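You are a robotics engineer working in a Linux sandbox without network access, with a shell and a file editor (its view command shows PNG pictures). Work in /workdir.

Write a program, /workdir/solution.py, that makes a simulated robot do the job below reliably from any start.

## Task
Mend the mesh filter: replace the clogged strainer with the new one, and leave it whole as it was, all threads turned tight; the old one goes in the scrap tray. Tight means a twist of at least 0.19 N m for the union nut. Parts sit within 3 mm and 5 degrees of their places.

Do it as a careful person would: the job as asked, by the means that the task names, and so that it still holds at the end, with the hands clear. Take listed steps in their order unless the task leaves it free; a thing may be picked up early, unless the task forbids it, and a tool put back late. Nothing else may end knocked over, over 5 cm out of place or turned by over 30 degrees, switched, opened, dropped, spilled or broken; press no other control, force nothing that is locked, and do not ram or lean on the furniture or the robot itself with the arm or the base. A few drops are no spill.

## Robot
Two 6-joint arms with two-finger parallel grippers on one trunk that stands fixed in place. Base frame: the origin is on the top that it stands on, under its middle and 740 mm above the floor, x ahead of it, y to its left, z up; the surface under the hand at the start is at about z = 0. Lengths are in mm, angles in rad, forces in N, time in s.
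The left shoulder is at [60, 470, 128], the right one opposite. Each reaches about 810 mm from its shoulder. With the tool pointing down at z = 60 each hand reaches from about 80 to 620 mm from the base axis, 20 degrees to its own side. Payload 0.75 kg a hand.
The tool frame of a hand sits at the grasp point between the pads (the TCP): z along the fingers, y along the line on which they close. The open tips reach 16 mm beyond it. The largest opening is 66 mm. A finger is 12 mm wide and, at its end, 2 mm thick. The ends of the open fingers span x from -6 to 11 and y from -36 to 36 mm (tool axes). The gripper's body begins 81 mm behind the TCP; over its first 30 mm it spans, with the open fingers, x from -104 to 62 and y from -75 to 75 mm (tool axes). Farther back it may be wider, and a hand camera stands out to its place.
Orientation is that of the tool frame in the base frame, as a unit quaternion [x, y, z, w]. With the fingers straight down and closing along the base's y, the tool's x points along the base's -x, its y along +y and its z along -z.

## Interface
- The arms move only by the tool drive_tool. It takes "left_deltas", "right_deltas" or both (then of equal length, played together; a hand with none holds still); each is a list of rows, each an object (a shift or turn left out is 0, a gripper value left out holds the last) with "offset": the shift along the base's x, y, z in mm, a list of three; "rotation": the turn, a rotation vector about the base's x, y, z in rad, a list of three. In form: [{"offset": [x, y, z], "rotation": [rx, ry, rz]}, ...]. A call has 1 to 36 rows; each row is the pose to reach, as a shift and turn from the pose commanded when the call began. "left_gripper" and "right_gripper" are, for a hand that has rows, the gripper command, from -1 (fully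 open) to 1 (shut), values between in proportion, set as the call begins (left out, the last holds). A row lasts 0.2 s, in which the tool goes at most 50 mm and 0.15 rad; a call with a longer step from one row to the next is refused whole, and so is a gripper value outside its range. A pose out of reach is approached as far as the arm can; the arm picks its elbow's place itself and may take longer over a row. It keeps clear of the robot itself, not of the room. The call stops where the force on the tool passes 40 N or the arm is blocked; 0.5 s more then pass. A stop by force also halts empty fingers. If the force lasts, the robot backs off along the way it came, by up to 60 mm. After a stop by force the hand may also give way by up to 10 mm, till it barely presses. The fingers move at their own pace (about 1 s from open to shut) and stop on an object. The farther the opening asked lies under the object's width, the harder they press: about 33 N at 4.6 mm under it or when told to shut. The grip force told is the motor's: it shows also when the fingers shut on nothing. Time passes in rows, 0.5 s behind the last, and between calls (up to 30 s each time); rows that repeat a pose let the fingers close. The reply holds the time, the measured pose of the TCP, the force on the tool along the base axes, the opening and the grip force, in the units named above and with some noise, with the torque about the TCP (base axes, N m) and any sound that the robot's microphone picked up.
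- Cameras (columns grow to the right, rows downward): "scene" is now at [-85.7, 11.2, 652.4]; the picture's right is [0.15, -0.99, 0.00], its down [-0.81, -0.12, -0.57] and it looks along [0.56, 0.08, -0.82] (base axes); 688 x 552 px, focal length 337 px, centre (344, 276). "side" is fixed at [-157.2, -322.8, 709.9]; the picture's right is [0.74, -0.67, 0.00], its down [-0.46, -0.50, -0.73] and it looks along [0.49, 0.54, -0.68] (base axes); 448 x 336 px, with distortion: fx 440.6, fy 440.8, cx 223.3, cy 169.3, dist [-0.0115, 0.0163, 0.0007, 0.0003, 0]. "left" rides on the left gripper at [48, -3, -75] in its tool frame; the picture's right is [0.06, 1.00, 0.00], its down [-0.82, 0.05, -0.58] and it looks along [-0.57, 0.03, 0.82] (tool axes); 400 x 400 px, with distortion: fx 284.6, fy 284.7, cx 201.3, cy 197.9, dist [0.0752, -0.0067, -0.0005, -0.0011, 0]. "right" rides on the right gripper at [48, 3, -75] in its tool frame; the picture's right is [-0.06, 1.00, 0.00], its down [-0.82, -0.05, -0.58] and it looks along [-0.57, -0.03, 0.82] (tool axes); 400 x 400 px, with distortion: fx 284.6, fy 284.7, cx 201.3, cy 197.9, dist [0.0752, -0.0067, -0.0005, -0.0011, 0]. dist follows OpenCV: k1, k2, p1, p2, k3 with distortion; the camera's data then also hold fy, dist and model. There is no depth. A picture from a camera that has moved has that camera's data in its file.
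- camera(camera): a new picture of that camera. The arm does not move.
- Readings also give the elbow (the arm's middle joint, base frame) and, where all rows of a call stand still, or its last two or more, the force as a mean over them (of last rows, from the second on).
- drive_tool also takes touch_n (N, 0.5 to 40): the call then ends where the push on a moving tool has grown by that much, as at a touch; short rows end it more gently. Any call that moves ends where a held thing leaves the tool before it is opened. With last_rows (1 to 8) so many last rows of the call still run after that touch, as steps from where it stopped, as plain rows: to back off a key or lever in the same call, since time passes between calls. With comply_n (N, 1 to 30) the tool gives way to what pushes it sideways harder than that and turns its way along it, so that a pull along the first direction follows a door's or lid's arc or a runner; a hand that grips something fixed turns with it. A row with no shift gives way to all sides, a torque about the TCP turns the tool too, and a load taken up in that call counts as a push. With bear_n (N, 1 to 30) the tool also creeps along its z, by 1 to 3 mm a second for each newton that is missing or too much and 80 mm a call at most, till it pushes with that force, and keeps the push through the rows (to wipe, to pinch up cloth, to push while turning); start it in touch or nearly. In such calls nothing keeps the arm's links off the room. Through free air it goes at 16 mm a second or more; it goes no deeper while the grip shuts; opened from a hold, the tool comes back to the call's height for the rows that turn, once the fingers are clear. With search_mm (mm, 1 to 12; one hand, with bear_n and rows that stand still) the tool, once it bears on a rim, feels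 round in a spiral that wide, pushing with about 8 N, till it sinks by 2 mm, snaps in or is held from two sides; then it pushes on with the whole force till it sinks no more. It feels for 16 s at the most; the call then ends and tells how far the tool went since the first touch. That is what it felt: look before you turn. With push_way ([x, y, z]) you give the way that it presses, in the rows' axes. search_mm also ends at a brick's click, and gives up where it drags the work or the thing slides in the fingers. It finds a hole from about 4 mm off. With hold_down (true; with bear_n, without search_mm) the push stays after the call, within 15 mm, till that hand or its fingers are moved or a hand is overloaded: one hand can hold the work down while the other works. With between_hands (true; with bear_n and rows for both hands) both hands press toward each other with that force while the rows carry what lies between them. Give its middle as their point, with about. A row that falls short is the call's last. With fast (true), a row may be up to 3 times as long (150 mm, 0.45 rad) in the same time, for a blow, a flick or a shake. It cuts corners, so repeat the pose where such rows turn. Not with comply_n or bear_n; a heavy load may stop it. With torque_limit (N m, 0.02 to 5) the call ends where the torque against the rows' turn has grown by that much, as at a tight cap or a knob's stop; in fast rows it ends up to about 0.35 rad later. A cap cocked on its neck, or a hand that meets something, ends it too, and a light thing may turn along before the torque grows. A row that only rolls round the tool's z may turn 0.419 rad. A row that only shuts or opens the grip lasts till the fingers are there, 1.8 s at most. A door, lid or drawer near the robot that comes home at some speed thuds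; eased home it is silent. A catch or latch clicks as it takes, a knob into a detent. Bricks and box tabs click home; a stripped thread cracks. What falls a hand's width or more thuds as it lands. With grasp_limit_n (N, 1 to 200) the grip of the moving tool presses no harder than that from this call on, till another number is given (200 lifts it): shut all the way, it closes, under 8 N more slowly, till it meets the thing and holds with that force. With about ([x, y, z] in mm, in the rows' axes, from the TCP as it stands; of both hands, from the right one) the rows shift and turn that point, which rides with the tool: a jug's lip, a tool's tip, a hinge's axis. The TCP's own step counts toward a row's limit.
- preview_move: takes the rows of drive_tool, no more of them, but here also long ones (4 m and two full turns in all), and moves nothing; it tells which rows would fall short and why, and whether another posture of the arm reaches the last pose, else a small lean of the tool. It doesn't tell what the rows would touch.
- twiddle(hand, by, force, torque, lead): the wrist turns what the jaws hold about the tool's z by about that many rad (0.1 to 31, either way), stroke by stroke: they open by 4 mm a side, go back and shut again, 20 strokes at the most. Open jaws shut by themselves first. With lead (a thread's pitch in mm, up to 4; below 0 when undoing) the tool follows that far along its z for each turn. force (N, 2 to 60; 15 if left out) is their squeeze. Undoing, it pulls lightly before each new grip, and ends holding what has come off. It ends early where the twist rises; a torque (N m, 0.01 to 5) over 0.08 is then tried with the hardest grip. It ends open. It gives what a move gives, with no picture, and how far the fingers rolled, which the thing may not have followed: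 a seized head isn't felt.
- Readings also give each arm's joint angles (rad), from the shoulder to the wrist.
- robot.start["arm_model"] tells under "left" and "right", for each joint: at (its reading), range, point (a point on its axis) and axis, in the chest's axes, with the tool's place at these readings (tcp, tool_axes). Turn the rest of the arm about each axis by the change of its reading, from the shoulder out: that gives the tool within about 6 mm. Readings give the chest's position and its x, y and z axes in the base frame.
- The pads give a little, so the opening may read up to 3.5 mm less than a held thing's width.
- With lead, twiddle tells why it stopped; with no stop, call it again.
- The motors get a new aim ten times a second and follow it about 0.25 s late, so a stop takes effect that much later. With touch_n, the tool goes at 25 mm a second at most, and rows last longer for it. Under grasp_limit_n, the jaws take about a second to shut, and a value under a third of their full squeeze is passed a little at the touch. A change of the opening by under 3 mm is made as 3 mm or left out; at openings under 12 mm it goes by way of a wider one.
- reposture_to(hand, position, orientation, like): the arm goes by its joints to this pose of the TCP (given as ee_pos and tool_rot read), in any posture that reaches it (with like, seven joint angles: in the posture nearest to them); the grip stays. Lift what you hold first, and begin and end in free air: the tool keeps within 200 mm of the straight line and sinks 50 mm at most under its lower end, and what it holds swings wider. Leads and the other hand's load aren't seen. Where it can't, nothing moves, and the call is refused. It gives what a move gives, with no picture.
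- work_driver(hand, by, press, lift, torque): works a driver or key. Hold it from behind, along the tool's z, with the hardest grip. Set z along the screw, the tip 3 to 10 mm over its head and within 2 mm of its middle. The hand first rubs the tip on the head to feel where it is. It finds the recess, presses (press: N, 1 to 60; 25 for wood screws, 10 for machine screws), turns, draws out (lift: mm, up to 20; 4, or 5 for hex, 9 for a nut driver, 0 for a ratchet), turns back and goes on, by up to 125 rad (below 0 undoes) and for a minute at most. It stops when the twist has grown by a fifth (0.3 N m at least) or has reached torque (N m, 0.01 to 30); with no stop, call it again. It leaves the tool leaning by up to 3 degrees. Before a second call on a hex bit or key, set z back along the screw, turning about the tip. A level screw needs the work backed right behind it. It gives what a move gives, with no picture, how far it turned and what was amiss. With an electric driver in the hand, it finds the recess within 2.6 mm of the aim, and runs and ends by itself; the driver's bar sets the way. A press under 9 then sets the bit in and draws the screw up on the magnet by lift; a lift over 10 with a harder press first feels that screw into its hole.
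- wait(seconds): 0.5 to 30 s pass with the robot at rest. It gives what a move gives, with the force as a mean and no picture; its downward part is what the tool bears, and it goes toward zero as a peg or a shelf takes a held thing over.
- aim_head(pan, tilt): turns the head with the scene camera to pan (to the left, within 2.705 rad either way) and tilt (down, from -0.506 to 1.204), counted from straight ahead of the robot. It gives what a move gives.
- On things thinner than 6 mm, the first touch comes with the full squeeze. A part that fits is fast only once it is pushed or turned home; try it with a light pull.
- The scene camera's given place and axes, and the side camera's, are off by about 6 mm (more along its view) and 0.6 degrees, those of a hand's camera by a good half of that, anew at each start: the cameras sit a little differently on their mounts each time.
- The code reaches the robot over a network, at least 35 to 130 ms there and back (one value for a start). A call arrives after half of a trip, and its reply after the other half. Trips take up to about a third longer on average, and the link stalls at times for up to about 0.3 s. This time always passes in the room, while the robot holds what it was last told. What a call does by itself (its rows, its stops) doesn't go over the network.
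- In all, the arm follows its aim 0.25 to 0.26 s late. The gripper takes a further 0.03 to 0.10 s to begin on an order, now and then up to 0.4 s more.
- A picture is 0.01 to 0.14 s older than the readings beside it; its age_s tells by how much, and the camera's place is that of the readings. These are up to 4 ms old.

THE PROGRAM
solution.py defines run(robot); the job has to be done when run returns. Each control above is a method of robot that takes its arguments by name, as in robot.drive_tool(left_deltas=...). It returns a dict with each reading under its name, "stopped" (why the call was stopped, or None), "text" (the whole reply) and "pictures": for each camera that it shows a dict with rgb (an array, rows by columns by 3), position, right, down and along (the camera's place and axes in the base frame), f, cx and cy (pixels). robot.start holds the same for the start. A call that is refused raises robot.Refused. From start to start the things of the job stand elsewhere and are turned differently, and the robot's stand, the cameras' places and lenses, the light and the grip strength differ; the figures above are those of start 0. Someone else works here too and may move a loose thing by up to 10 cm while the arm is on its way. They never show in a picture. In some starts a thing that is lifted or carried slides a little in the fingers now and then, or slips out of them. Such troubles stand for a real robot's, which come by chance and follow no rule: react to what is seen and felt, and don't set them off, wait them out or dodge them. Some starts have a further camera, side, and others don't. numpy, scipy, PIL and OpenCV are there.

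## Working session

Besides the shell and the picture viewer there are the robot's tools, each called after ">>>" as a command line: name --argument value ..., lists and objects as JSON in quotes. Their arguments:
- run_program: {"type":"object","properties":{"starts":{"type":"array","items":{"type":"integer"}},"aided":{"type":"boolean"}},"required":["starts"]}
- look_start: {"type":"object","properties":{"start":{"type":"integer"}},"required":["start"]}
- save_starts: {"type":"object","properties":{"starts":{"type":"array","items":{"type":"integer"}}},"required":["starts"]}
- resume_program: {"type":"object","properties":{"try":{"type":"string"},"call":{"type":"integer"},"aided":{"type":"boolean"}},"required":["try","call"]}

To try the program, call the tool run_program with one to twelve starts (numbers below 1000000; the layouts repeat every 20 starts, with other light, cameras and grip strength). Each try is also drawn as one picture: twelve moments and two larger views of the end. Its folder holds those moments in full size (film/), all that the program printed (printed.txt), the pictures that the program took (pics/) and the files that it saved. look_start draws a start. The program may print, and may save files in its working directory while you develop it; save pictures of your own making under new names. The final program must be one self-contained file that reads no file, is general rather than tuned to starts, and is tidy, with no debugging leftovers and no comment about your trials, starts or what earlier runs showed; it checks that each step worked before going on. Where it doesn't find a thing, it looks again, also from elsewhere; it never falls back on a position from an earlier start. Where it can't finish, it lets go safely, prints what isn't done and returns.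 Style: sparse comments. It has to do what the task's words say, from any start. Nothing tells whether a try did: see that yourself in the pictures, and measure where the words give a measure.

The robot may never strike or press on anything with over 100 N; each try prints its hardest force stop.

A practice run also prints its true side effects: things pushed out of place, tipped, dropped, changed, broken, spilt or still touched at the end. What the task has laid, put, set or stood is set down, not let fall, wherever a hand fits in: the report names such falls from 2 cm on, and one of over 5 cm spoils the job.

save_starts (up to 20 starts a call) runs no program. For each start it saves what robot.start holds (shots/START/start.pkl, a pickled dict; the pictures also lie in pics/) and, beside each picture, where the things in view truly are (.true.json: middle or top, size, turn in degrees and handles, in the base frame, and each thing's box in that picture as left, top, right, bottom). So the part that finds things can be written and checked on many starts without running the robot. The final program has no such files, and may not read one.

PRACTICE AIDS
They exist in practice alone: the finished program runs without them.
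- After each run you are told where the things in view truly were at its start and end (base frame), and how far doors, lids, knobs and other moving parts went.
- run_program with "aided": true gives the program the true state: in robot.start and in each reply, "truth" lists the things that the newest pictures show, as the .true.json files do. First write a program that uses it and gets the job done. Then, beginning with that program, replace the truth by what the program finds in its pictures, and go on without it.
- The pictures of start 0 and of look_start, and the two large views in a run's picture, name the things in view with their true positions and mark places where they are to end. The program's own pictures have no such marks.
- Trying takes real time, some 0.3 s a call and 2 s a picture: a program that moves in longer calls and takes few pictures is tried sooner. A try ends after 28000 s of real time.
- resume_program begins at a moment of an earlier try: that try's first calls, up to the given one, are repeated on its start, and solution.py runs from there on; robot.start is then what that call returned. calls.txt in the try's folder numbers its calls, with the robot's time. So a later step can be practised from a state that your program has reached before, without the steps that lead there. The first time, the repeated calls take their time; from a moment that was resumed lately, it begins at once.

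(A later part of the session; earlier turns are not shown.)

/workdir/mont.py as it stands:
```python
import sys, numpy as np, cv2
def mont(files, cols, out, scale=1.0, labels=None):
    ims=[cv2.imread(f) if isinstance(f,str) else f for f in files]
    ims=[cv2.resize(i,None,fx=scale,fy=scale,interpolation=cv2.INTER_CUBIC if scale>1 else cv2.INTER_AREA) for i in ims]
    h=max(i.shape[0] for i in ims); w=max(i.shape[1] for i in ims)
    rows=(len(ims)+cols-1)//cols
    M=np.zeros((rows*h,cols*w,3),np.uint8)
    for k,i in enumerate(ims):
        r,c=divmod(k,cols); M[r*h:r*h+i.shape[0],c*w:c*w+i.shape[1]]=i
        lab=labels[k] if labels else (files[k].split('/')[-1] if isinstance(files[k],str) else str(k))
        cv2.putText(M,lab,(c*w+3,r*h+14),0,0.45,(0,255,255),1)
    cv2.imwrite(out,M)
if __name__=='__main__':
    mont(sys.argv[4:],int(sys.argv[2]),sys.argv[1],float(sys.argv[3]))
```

View /workdir/v/a.png

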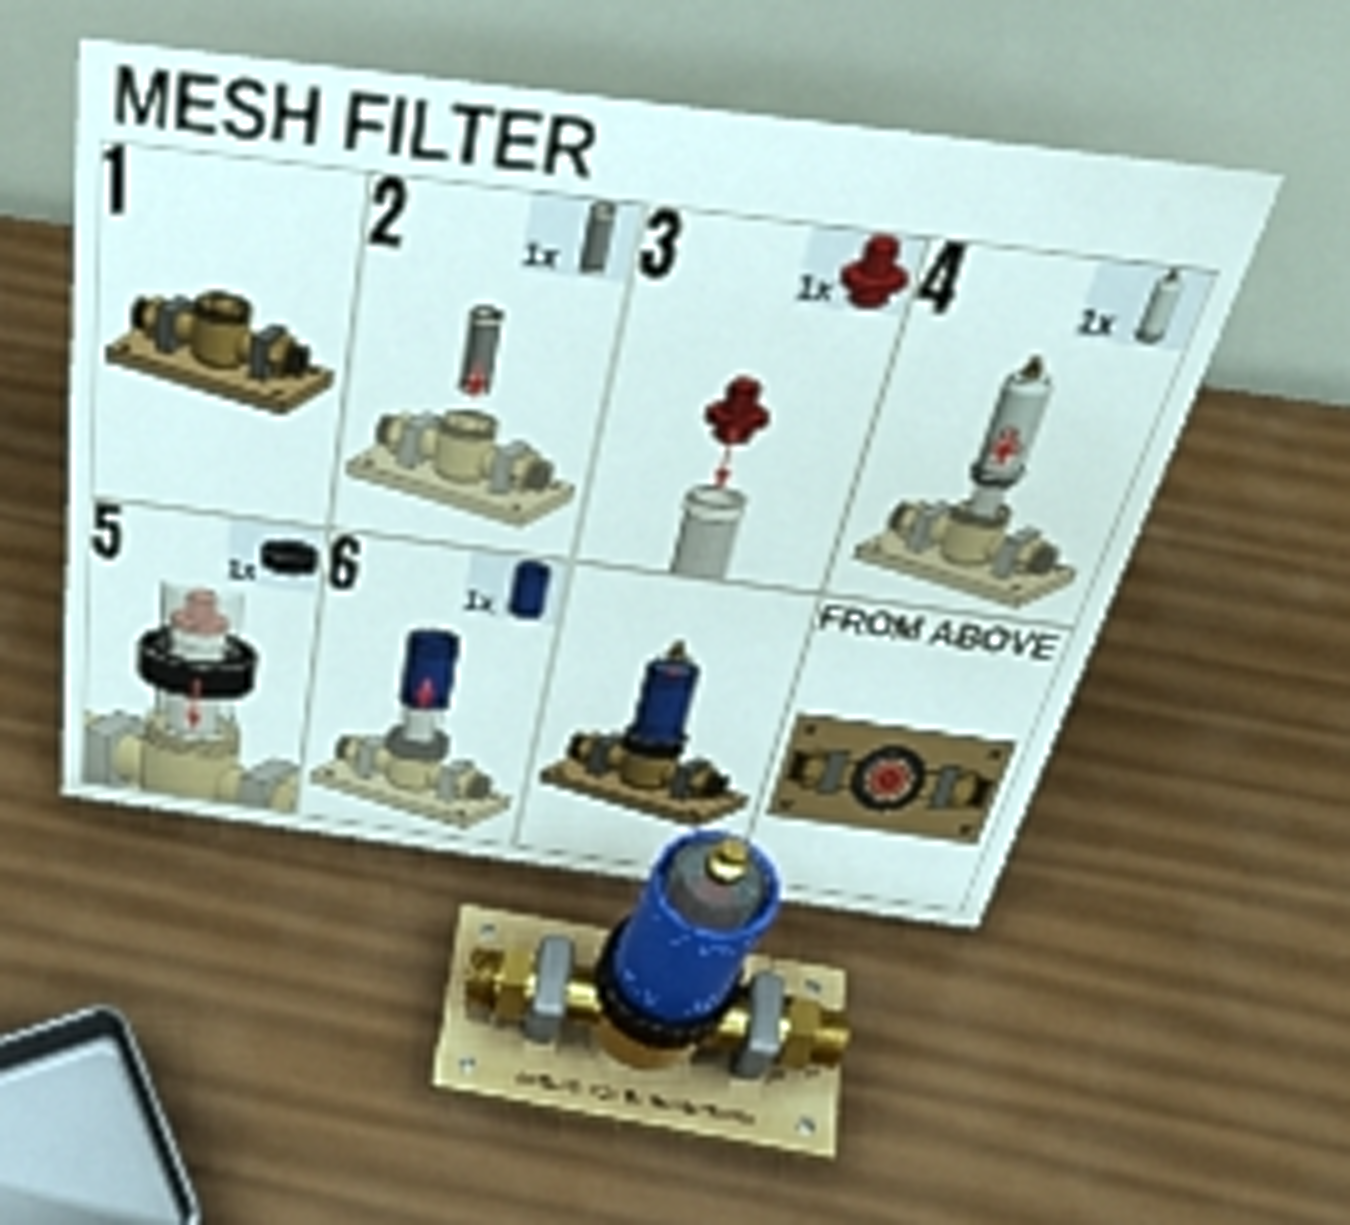

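View /workdir/v/b.png

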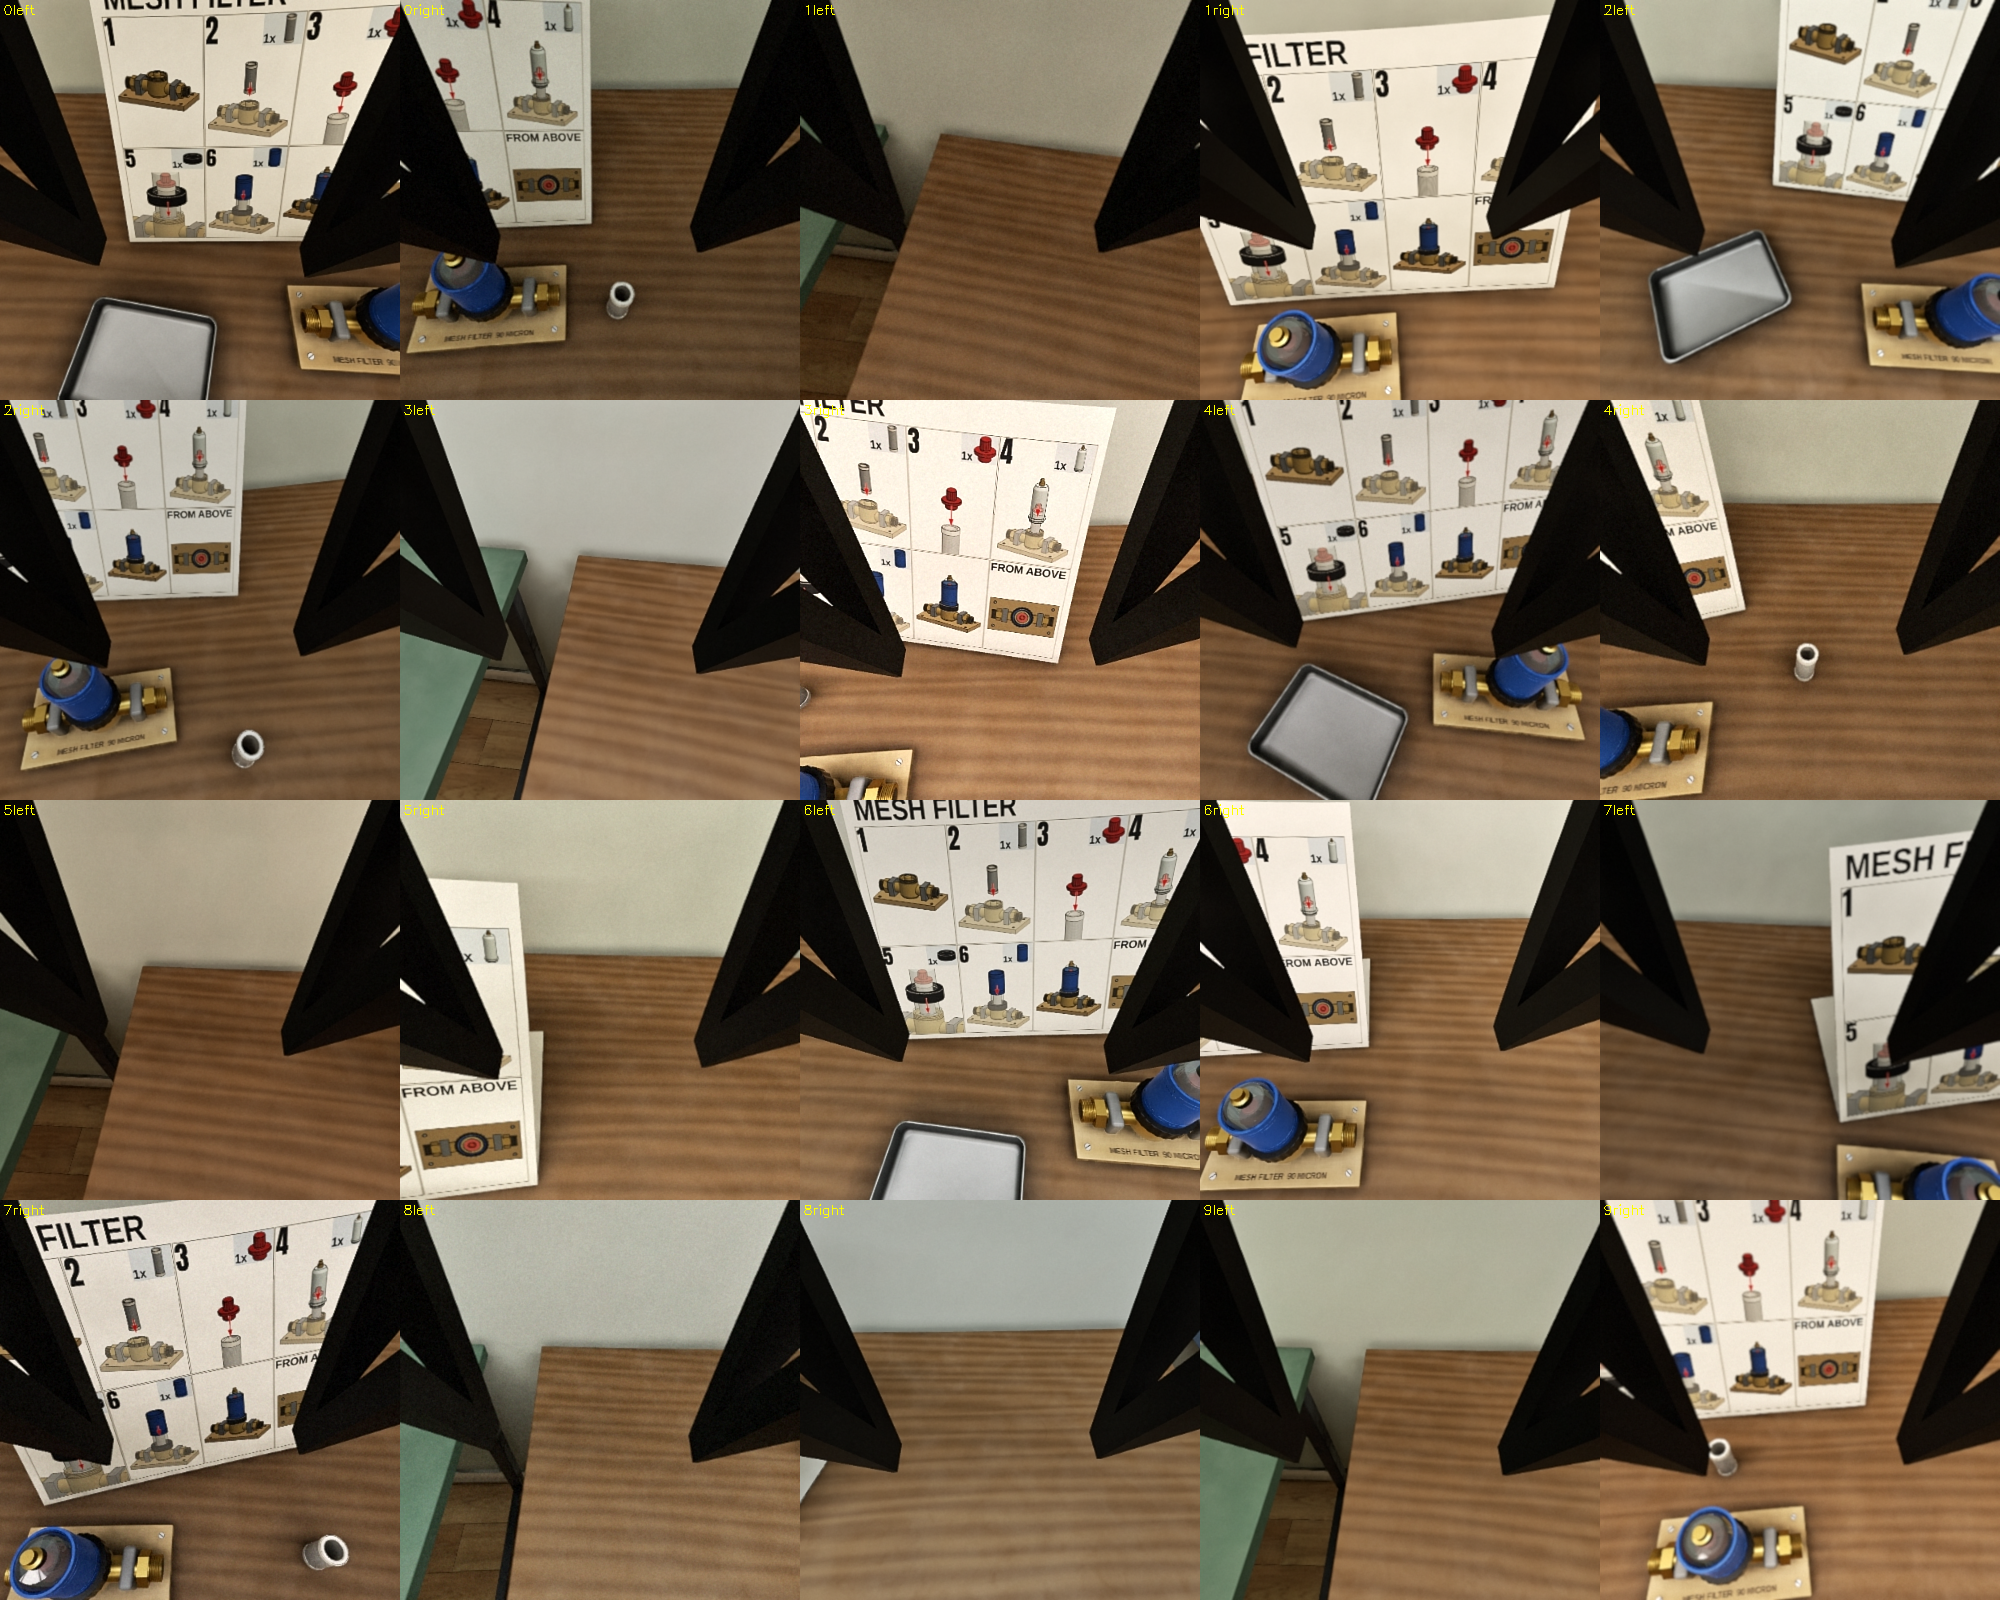

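```bash
cd /workdir; python3 -c "
import json,numpy as np
for s in range(20):
    T={}
    import glob
    for f in glob.glob(f'shots/{s}/pics/*.true.json'):
        for t in json.load(open(f))['things']: T[t['name']]=t
    g=lambda n:np.array(T[n].get('centre',T[n].get('top'))[:2]) if n in T else np.array([np.nan]*2)
    F,N,S,L=g('union nut'),g('new strainer'),g('sieve scrap'),g('filter leaflet')
    R=np.array([60,-470]);Lh=np.array([60,470])
    d=lambda a,b:round(float(np.linalg.norm(a-b)),0)
    print(s,'F',F,'R/L',d(F,R),d(F,Lh),' N',N,d(N,R),d(N,Lh),' tray',S,d(S,R),d(S,Lh),' leaf',L,T.get('filter leaflet',{}).get('yaw'), 'side' if glob.glob(f'shots/{s}/pics/*side.png') else '')
"
cat > solution.py <<'E'
import numpy as np, pickle, os
from scipy.spatial.transform import Rotation as Rot
def run(robot):
    print(os.getcwd(), os.listdir('.'))
    print([m for m in dir(robot) if not m.startswith('_')])
    last=robot.start
    log=[]
    def pose(h='right'):
        return np.array(last[h+'_ee_pos']), Rot.from_quat(last[h+'_tool_rot'])
    def go(p,R,h='right',n_extra=2,**kw):
        nonlocal last
        p0,R0=pose(h)
        d=np.array(p)-p0; rv=(R*R0.inv()).as_rotvec()
        n=int(max(1,np.ceil(np.linalg.norm(d)/30),np.ceil(np.linalg.norm(rv)/0.13)))
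        rows=[dict(offset=list(d*(i+1)/n),rotation=list(rv*(i+1)/n)) for i in range(n)]
        rows+=[rows[-1]]*n_extra
        last=robot.drive_tool(**{h+'_deltas':rows},**kw)
        p1,R1=pose(h)
        print('go',np.round(p,1),'err',np.round(p1-p,1),np.round(np.degrees((R1*R.inv()).as_rotvec()),2),'F',last[h+'_force'],'t',last['time'],last['stopped'],list(last.get('pictures',{})))
    def snap(c):
        r=robot.camera(camera=c)
        log.append({k:v for k,v in r.items()})
        return r
    down=Rot.from_quat([0,1,0,0])
    T={t['name']:t for t in robot.start['truth']} if isinstance(robot.start['truth'],list) else robot.start['truth']
    print(robot.start['truth'])
    F=np.array([280,-150,0.])
    go(F+[0,0,260],down); print(last['text']); print(last.keys())
    go(F+[0,0,260],down); go(F+[0,0,260],down)
    r=snap('right'); print(r['text']); print(r.keys())
    for off,yaw in [([-40,0,230],0),([0,0,200],0),([0,0,200],0.8),([0,0,200],1.57),([0,0,200],-0.8),([0,0,200],0),([-80,0,200],0),([-110,0,120],0),([-110,0,70],0)]:
        R=Rot.from_rotvec([0,0,yaw])*down
        go(F+off,R);go(F+off,R)
        snap('right')
    snap('scene')
    pickle.dump(log,open('log.pkl','wb'))
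E
```

```text
0 F [330.   0.] R/L 542.0 542.0  N [ 319. -149.] 412.0 671.0  tray [289. 256.] 761.0 313.0  leaf [535.  89.] -89.0 side
1 F [ 280. -100.] R/L 430.0 611.0  N [ 191. -180.] 318.0 663.0  tray [256. 201.] 699.0 333.0  leaf [ 446. -183.] -91.0 side
2 F [330.   0.] R/L 542.0 542.0  N [ 261. -160.] 369.0 661.0  tray [361. 263.] 792.0 365.0  leaf [605.  -9.] -96.0 side
3 F [ 280. -150.] R/L 388.0 658.0  N [392. -83.] 510.0 645.0  tray [158.  96.] 574.0 387.0  leaf [ 559. -234.] -101.0 side
4 F [330.   0.] R/L 542.0 542.0  N [ 411. -201.] 442.0 757.0  tray [266. 202.] 703.0 338.0  leaf [557. 110.] -76.0 side
5 F [ 230. -100.] R/L 407.0 595.0  N [  62. -125.] 345.0 595.0  tray [104. 156.] 628.0 317.0  leaf [403. -31.] -88.0 side
6 F [330. -50.] R/L 499.0 586.0  N [ 177. -134.] 356.0 615.0  tray [252. 170.] 668.0 356.0  leaf [540.  84.] -87.0 side
7 F [230.   0.] R/L 500.0 500.0  N [ 245. -249.] 288.0 742.0  tray [120. 250.] 722.0 228.0  leaf [ 442. -103.] -77.0 side
8 F [ 280. -150.] R/L 388.0 658.0  N [ 261. -362.] 228.0 856.0  tray [202. 108.] 595.0 389.0  leaf [nan nan] None side
9 F [ 280. -150.] R/L 388.0 658.0  N [ 388. -136.] 468.0 689.0  tray [198. 124.] 610.0 373.0  leaf [ 563. -136.] -89.0 side
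10 F [330. -50.] R/L 499.0 586.0  N [ 405. -282.] 393.0 827.0  tray [367. 175.] 714.0 426.0  leaf [584. -58.] -100.0 side
11 F [330.  50.] R/L 586.0 499.0  N [ 418. -204.] 446.0 763.0  tray [208. 317.] 801.0 213.0  leaf [562.  61.] -88.0 side
12 F [180.   0.] R/L 485.0 485.0  N [312.  17.] 548.0 518.0  tray [274. 278.] 778.0 288.0  leaf [495.  77.] -88.0 side
13 F [ 230. -100.] R/L 407.0 595.0  N [ 267. -240.] 309.0 740.0  tray [270. 171.] 675.0 365.0  leaf [ 484. -211.] -75.0 side
14 F [230. -50.] R/L 453.0 547.0  N [ 243. -260.] 279.0 753.0  tray [100. 184.] 655.0 289.0  leaf [486. -47.] -107.0 side
15 F [ 230. -100.] R/L 407.0 595.0  N [ 268. -228.] 319.0 728.0  tray [181. 114.] 596.0 376.0  leaf [483. -40.] -97.0 side
16 F [ 330. -100.] R/L 458.0 631.0  N [ 324. -217.] 366.0 736.0  tray [187.  87.] 571.0 404.0  leaf [ 573. -162.] -88.0 side
17 F [ 180. -100.] R/L 389.0 582.0  N [246. -28.] 480.0 532.0  tray [148. 149.] 625.0 333.0  leaf [ 480. -120.] -90.0 side
18 F [330.  50.] R/L 586.0 499.0  N [314. -85.] 461.0 610.0  tray [403. 301.] 844.0 382.0  leaf [562. -46.] -100.0 side
19 F [ 280. -100.] R/L 430.0 611.0  N [ 251. -251.] 291.0 746.0  tray [274. 147.] 653.0 387.0  leaf [463. -78.] -86.0 side
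```

>>> run_program --starts '[3]' --aided true

```text
start 3: the program ran to its end; ended at 35 s after 32 calls; force stops 0; side effects: none; picture: runs/002_start3/film.png
truly, at the start (base frame, mm): new strainer middle [392.0, -83.0, 31.0], turned -17.0 degrees; swirl plug middle [280.0, -150.0, 117.0], turned -90.0 degrees; filter bowl middle [280.0, -150.0, 103.0], turned -90.0 degrees; light guard sleeve middle [280.0, -150.0, 99.0], turned -90.0 degrees; union nut middle [280.0, -150.0, 57.0], turned -90.0 degrees; sieve scrap top [158.0, 96.0, 4.0], turned -107.0 degrees; filter leaflet middle [559.0, -234.0, 133.0], turned -101.0 degrees
truly, at the end (base frame, mm): new strainer middle [392.0, -83.0, 31.0], turned -17.0 degrees; filter bowl middle [280.0, -150.0, 103.0], turned -90.0 degrees; light guard sleeve middle [280.0, -150.0, 99.0], turned -90.0 degrees; union nut middle [280.0, -150.0, 57.0], turned -90.0 degrees; sieve scrap top [158.0, 96.0, 4.0], turned -107.0 degrees; scrap tray middle [158.0, 96.0, 15.0], turned -107.0 degrees; filter leaflet middle [559.0, -234.0, 133.0], turned -101.0 degrees
8]
dict_keys(['stopped', 'text', 'time', 'left_ee_pos', 'left_tool_rot', 'left_force', 'left_mean force', 'left_wrist_torque', 'left_width', 'left_finger_force', 'left_joint angles', 'left_elbow', 'right_ee_pos', 'right_tool_rot', 'right_force', 'right_mean force', 'right_wrist_torque', 'right_width', 'right_finger_force', 'right_joint angles', 'right_elbow', "right joints allow a turn about the tool's z of", 'chest position', 'chest axes', 'head pan, tilt', 'truth', 'pictures'])
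go [ 280. -150.  260.] err [-0.2  0.2 -0.4] [ 0.   -0.23 -0.11] F [-5.4, -7.8, -5.8] t 3.6 None []
go [ 280. -150.  260.] err [-0.2  0.8  0.6] [ 0.11 -0.34  0.34] F [-5.4, -8.2, -5.5] t 4.7 None []
taken
dict_keys(['stopped', 'text', 'taken', 'truth', 'pictures'])
go [ 240. -150.  230.] err [ 3.8  1.7 -2.6] [-0.57  0.46  0.  ] F [5.0, 9.0, 4.6] t 6.2 None []
go [ 240. -150.  230.] err [-0.5  0.7 -0.1] [ 0.    0.   -0.11] F [5.1, 10.1, 4.0] t 7.4 None []
go [ 280. -150.  200.] err [-4.3 -0.2  9.5] [ 0.92 -0.46 -0.11] F [-0.2, -0.9, 3.3] t 8.8 None []
go [ 280. -150.  200.] err [ 0.9  0.  -0.5] [ 0.11 -0.23  0.  ] F [0.4, 0.1, 2.7] t 10.0 None []
go [ 280. -150.  200.] err [ 1.5 -1.3 -2.4] [-0.07  0.47 -0.19] F [1.0, -0.5, 1.3] t 12.5 None []
go [ 280. -150.  200.] err [ 0.  -1.5 -2.4] [-0.37  0.59  0.21] F [-4.0, -5.4, -3.6] t 13.7 None []
go [ 280. -150.  200.] err [-0.3 -0.1 -2.1] [-0.08  0.73 -0.12] F [-1.6, -4.4, -3.6] t 15.9 None []
go [ 280. -150.  200.] err [ 0.1  0.7 -2. ] [0.   0.16 0.05] F [1.1, 1.5, -1.1] t 17.1 None []
go [ 280. -150.  200.] err [-0.7  0.2  3.7] [-2.4   0.52  0.66] F [-5.1, -5.3, -2.2] t 22.0 None []
go [ 280. -150.  200.] err [ 2.   2.9 -3.5] [-0.74  0.31 -0.21] F [4.6, 9.5, 3.5] t 23.1 None []
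go [ 280. -150.  200.] err [-0.3  0.  -0.5] [ 0.69  1.26 -0.57] F [7.5, 10.1, 2.5] t 25.6 None []
go [ 280. -150.  200.] err [ 0.4 -0.6 -0.4] [-0.11  0.23  0.11] F [3.2, 5.3, -0.3] t 26.8 None []
go [ 200. -150.  200.] err [0.4 0.5 3.1] [-0.11 -0.23  0.34] F [4.7, 9.5, 3.0] t 28.5 None []
go [ 200. -150.  200.] err [ 0.3  0.  -0.2] [ 0.   -0.23 -0.11] F [3.3, 7.6, 2.9] t 29.6 None []
go [ 170. -150.  120.] err [-0.2 -2.5  5.8] [ 1.15 -0.57 -0.34] F [1.4, 2.2, 4.1] t 31.3 None []
go [ 170. -150.  120.] err [-1.4 -2.3 -4. ] [-0.57  0.23  0.34] F [-3.0, -7.5, -2.7] t 32.5 None []
go [ 170. -150.   70.] err [0.7 3.5 3.7] [ 0.23 -0.11  0.11] F [0.3, 1.2, 3.5] t 34.0 None []
go [ 170. -150.   70.] err [-0.6 -0.1 -1. ] [0.   0.11 0.11] F [0.2, 2.6, 2.9] t 35.1 None []
```

```bash
cd /workdir; ls runs/002_start3 runs/002_start3/*/; head -c 5000 runs/002_start3/printed.txt; cat runs/002_start3/calls.txt | head -8 | cut -c1-250; python3 mont.py v/a.png 4 1.25 runs/002_start3/pics/*right.png
```

```text
runs/002_start3:
calls.txt
film
film.png
log.pkl
pics
printed.txt
solution.py

runs/002_start3/film/:
00_0s.png
01_6s.png
02_6s.png
03_12s.png
04_22s.png
05_22s.png
06_28s.png
07_28s.png
08_34s.png
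09_35s.png
10_35s.png
11_35s.png

runs/002_start3/pics/:
000_left.json
000_left.png
000_right.json
000_right.png
000_scene.json
000_scene.png
000_side.json
000_side.png
004_right.json
004_right.png
008_right.json
008_right.png
011_right.json
011_right.png
015_right.json
015_right.png
018_right.json
018_right.png
022_right.json
022_right.png
025_right.json
025_right.png
029_right.json
029_right.png
032_right.json
032_right.png
036_right.json
036_right.png
037_scene.json
037_scene.png
/workdir/runs/002_start3 ['.link', 'solution.py', 'printed.txt', 'pics']
['Refused', 'start']
[{'name': 'new strainer', 'centre': [392.0, -83.0, 31.0], 'size': [26.0, 26.0, 62.0], 'yaw': -17.0, 'tilt': 0, 'foot_top_z': [0.0, 62.0]}, {'name': 'swirl plug', 'centre': [280.0, -150.0, 117.0], 'size': [28.0, 28.0, 25.0], 'yaw': -90.0, 'tilt': 0, 'foot_top_z': [104.0, 129.0]}, {'name': 'filter bowl', 'centre': [280.0, -150.0, 103.0], 'size': [45.0, 45.0, 106.0], 'yaw': -90.0, 'tilt': 0, 'foot_top_z': [50.0, 156.0]}, {'name': 'light guard sleeve', 'centre': [280.0, -150.0, 99.0], 'size': [46.0, 46.0, 66.0], 'yaw': -90.0, 'tilt': 0, 'foot_top_z': [66.0, 132.0]}, {'name': 'union nut', 'centre': [280.0, -150.0, 57.0], 'size': [58.0, 58.0, 18.0], 'yaw': -90.0, 'tilt': 0, 'foot_top_z': [48.0, 66.0]}, {'name': 'sieve scrap', 'top': [158.0, 96.0, 4.0], 'size': [144.0, 104.0], 'yaw': -107.0}, {'name': 'filter leaflet', 'centre': [559.0, -234.0, 133.0], 'size': [420.0, 193.0, 265.0], 'yaw': -101.0, 'tilt': 0, 'foot_top_z': [0.0, 265.0]}]
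go [ 280. -150.  260.] err [-2.3 -3.  -3.2] [-0.57  0.23 -0.11] F [-3.9, -6.1, -4.0] t 2.4 None []
time: 2.4
left_ee_pos: [396.6, 469.9, 300.3]
left_tool_rot: [0.002, 1.0, 0.002, -0.008]
left_force: [0.3, -0.3, -0.4]
left_mean force: [-0.55, 0.22, 0.06]
left_wrist_torque: [0.0, 0.04, 0.02]
left_width: 66.0
left_finger_force: 0.1
left_joint angles: [0.002, -0.038, 0.0, 1.374, -0.003, 1.822, -0.003]
left_elbow: [108.1, 470.0, 429.9]
right_ee_pos: [277.7, -153.0, 256.8]
right_tool_rot: [0.001, 1.0, -0.005, -0.002]
right_force: [-3.9, -6.1, -4.0]
right_mean force: [-4.72, -6.87, -4.39]
right_wrist_torque: [-0.03, 0.15, 0.0]
right_width: 66.0
right_finger_force: 0.1
right_joint angles: [0.97, 0.099, 0.0, 1.353, -0.003, 1.702, 0.97]
right_elbow: [110.1, -397.1, 421.2]
right joints allow a turn about the tool's z of: [2.094, -4.014]
chest position: [0.0, -0.1, 128.0]
chest axes: [[1.0, 0.0, 0.0], [0.0, 1.0, 0.0], [0.0, 0.0, 1.0]]
head pan, tilt: [-0.005, 0.958]
dict_keys(['stopped', 'text', 'time', 'left_ee_pos', 'left_tool_rot', 'left_force', 'left_mean force', 'left_wrist_torque', 'left_width', 'left_finger_force', 'left_joint angles', 'left_elbow', 'right_ee_pos', 'right_tool_rot', 'right_force', 'right_mean force', 'right_wrist_torque', 'right_width', 'right_finger_force', 'right_joint angles', 'right_elbow', "right joints allow a turn about the tool's z of", 'chest position', 'chest axes', 'head pan, tilt', 'truth', 'pictures'])
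go [ 280. -150.  260.] err [-0.2  0.2 -0.4] [ 0.   -0.23 -0.11] F [-5.4, -7.8, -5.8] t 3.6 None []
go [ 280. -150.  260.] err [-0.2  0.8  0.6] [ 0.11 -0.34  0.34] F [-5.4, -8.2, -5.5] t 4.7 None []
taken
dict_keys(['stopped', 'text', 'taken', 'truth', 'pictures'])
go [ 240. -150.  230.] err [ 3.8  1.7 -2.6] [-0.57  0.46  0.  ] F [5.0, 9.0, 4.6] t 6.2 None []
go [ 240. -150.  230.] err [-0.5  0.7 -0.1] [ 0.    0.   -0.11] F [5.1, 10.1, 4.0] t 7.4 None []
go [ 280. -150.  200.] err [-4.3 -0.2  9.5] [ 0.92 -0.46 -0.11] F [-0.2, -0.9, 3.3] t 8.8 None []
go [ 280. -150.  200.] err [ 0.9  0.  -0.5] [ 0.11 -0.23  0.  ] F [0.4, 0.1, 2.7] t 10.0 None []
go [ 280. -150.  200.] err [ 1.5 -1.3 -2.4] [-0.07  0.47 -0.19] F [1.0, -0.5, 1.3] t 12.5 None []
go [ 280. -150.  200.] err [ 0.  -1.5 -2.4] [-0.37  0.59  0.21] F [-4.0, -5.4, -3.6] t 13.7 None []
go [ 280. -150.  200.] err [-0.3 -0.1 -2.1] [-0.08  0.73 -0.12] F [-1.6, -4.4, -3.6] t 15.9 None []
go [ 280. -150.  200.] err [ 0.1  0.7 -2. ] [0.   0.16 0.05] F [1.1, 1.5, -1.1] t 17.1 None []
go [ 280. -150.  200.] err [-0.7  0.2  3.7] [-2.4   0.52  0.66] F [-5.1, -5.3, -2.2] t 22.0 None []
go [ 280. -150.  200.] err [ 2.   2.9 -3.5] [-0.74  0.31 -0.21] F [4.6, 9.5, 3.5] t 23.1 None []
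go [ 280. -150.  200.] err [-0.3  0.  -0.5] [ 0.69  1.26 -0.57] F [7.5, 10.1, 2.5] t 25.6 None []
go [ 280. -150.  200.] err [ 0.4 -0.6 -0.4] [-0.11  0.23  0.11] F [3.2, 5.3, -0.3] t 26.8 None []
go [ 200. -150.  200.] err [0.4 0.5 3.1] [-0.11 -0.23  0.34] F [4.7, 9.5, 3.0] t 28.5 None []
go [ 200. -150.  200.] err [ 0.3  0.  -0.2] [ 0.   -0.23 -0.11] F [3.3, 7.6, 2.9] t 29.6 None []
go [ 170. -150.  120.] err [-0.2 -2.5  5.8] [ 1.15 -0.57 -0.34] F [1.4, 2.2, 4.1] t 31.3 None []
go [ 170. -150.  120.] err [-1.4 -2.3 -4. ] [-0.57  0.23  0.34] F [-3.0, -7.5, -2.7] t 32.5 None []
go [ 170. -150.   70.] err [0.7 3.5 3.7] [ 0.23 -0.11  0.11] F [0.3, 1.2, 3.5] t 34.0 None []
go [ 170. -150.   70.] err [-0.6 -0.1 -1. ] [0.   0.11 0.11] F [0.2, 2.6, 2.9] t 35.1 None []
1 2.4 s drive_tool
2 3.6 s drive_tool
3 4.7 s drive_tool
4 4.8 s camera
5 6.2 s drive_tool
6 7.4 s drive_tool
7 7.4 s camera
8 8.8 s drive_tool
```

View /workdir/v/a.png

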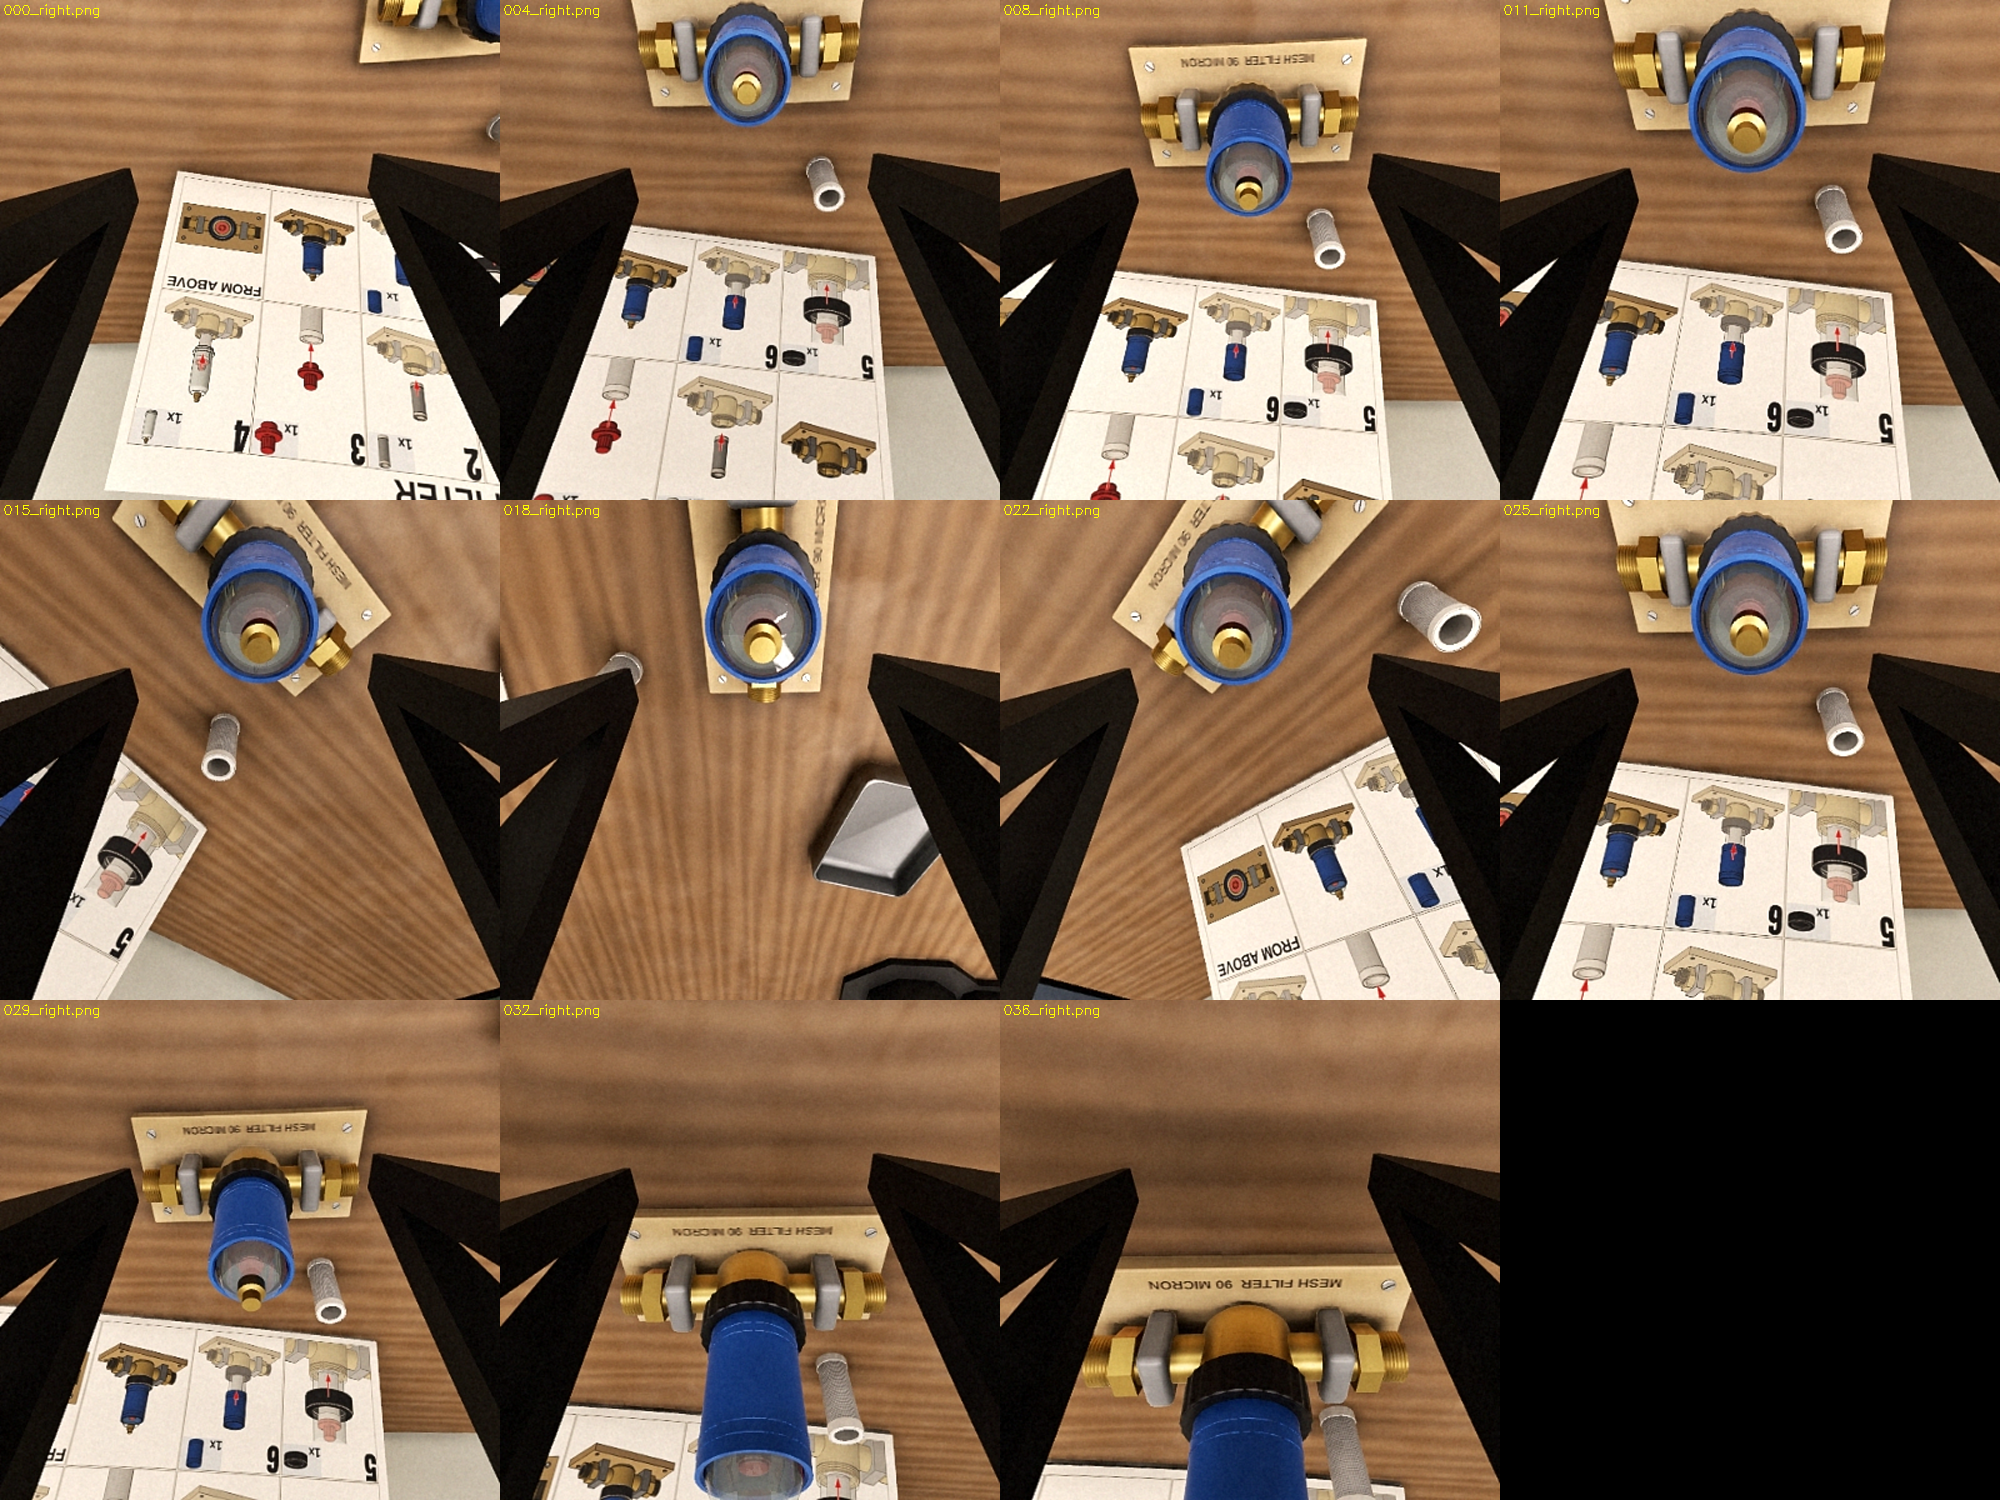

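View /workdir/runs/002_start3/film.png

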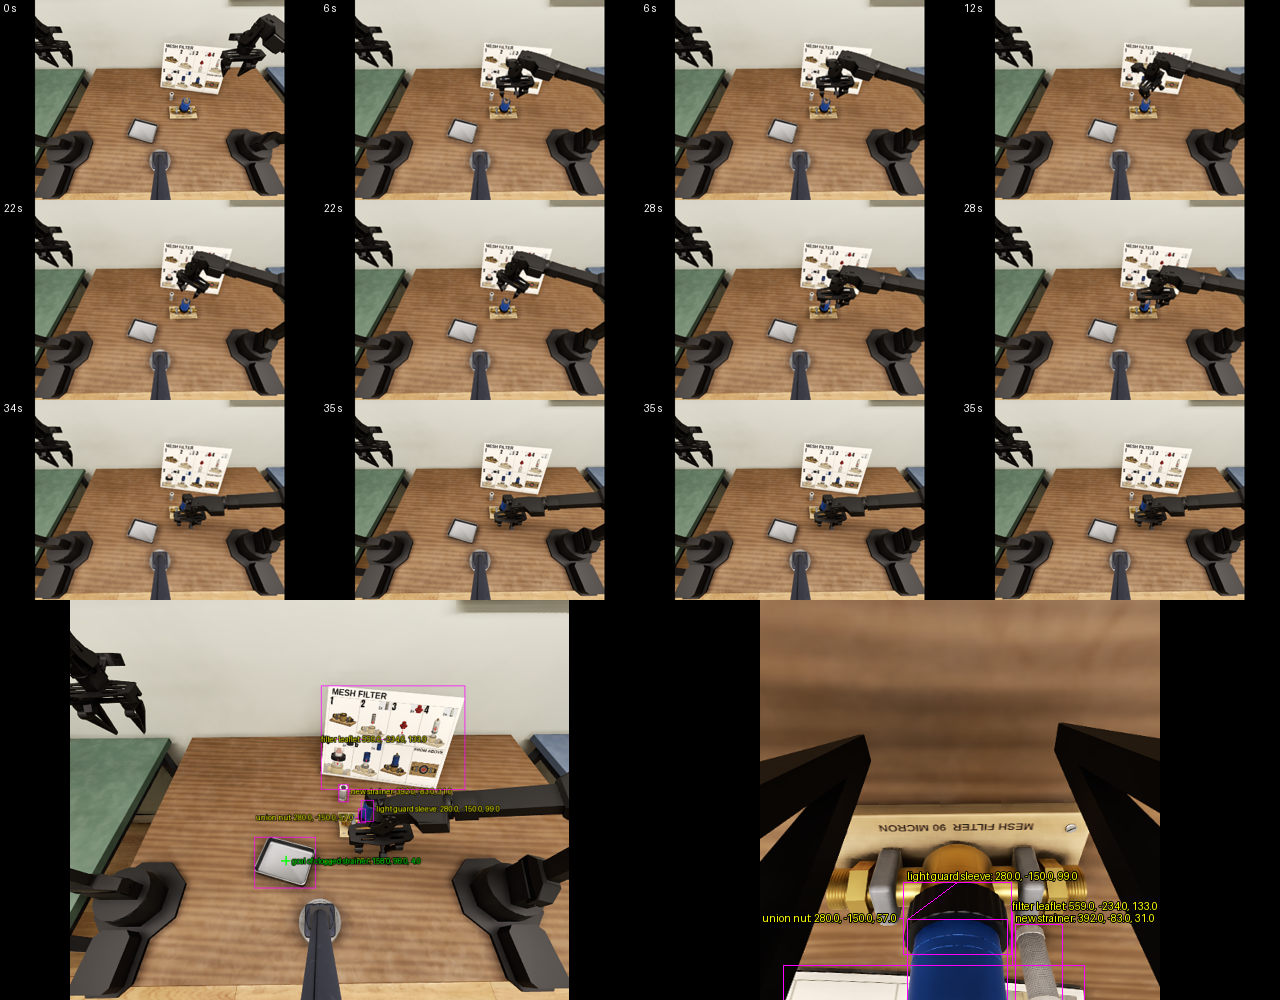

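```bash
cd /workdir; cat > zoom.py <<'E'
import sys,cv2,numpy as np
def zoom(f,x0,y0,x1,y1,s,out=None,grid=True,gamma=1.0):
    im=cv2.imread(f) if isinstance(f,str) else f
    if gamma!=1: im=(255*(im/255.)**gamma).astype(np.uint8)
    c=cv2.resize(im[y0:y1,x0:x1],None,fx=s,fy=s,interpolation=cv2.INTER_CUBIC)
    if grid:
        for x in range((x0+19)//20*20,x1,20):
            X=int((x-x0+.5)*s); cv2.line(c,(X,0),(X,8),(0,255,0),1); cv2.putText(c,str(x),(X-10,20),0,0.4,(0,255,0),1)
        for y in range((y0+19)//20*20,y1,20):
            Y=int((y-y0+.5)*s); cv2.line(c,(0,Y),(8,Y),(0,255,0),1); cv2.putText(c,str(y),(10,Y+4),0,0.4,(0,255,0),1)
    if out: cv2.imwrite(out,c)
    return c
if __name__=='__main__':
    a=sys.argv; zoom(a[1],*map(int,a[2:7]),a[7])
E
python3 - <<'E'
from zoom import *; from mont import mont
P='runs/002_start3/pics/'
mont([zoom(P+'008_right.png',90,20,310,220,4),zoom(P+'029_right.png',90,70,310,270,4),zoom(P+'032_right.png',90,150,310,400,4),zoom(P+'036_right.png',90,190,310,400,4)],2,'v/a.png')
E
```

```text
(no output)
```

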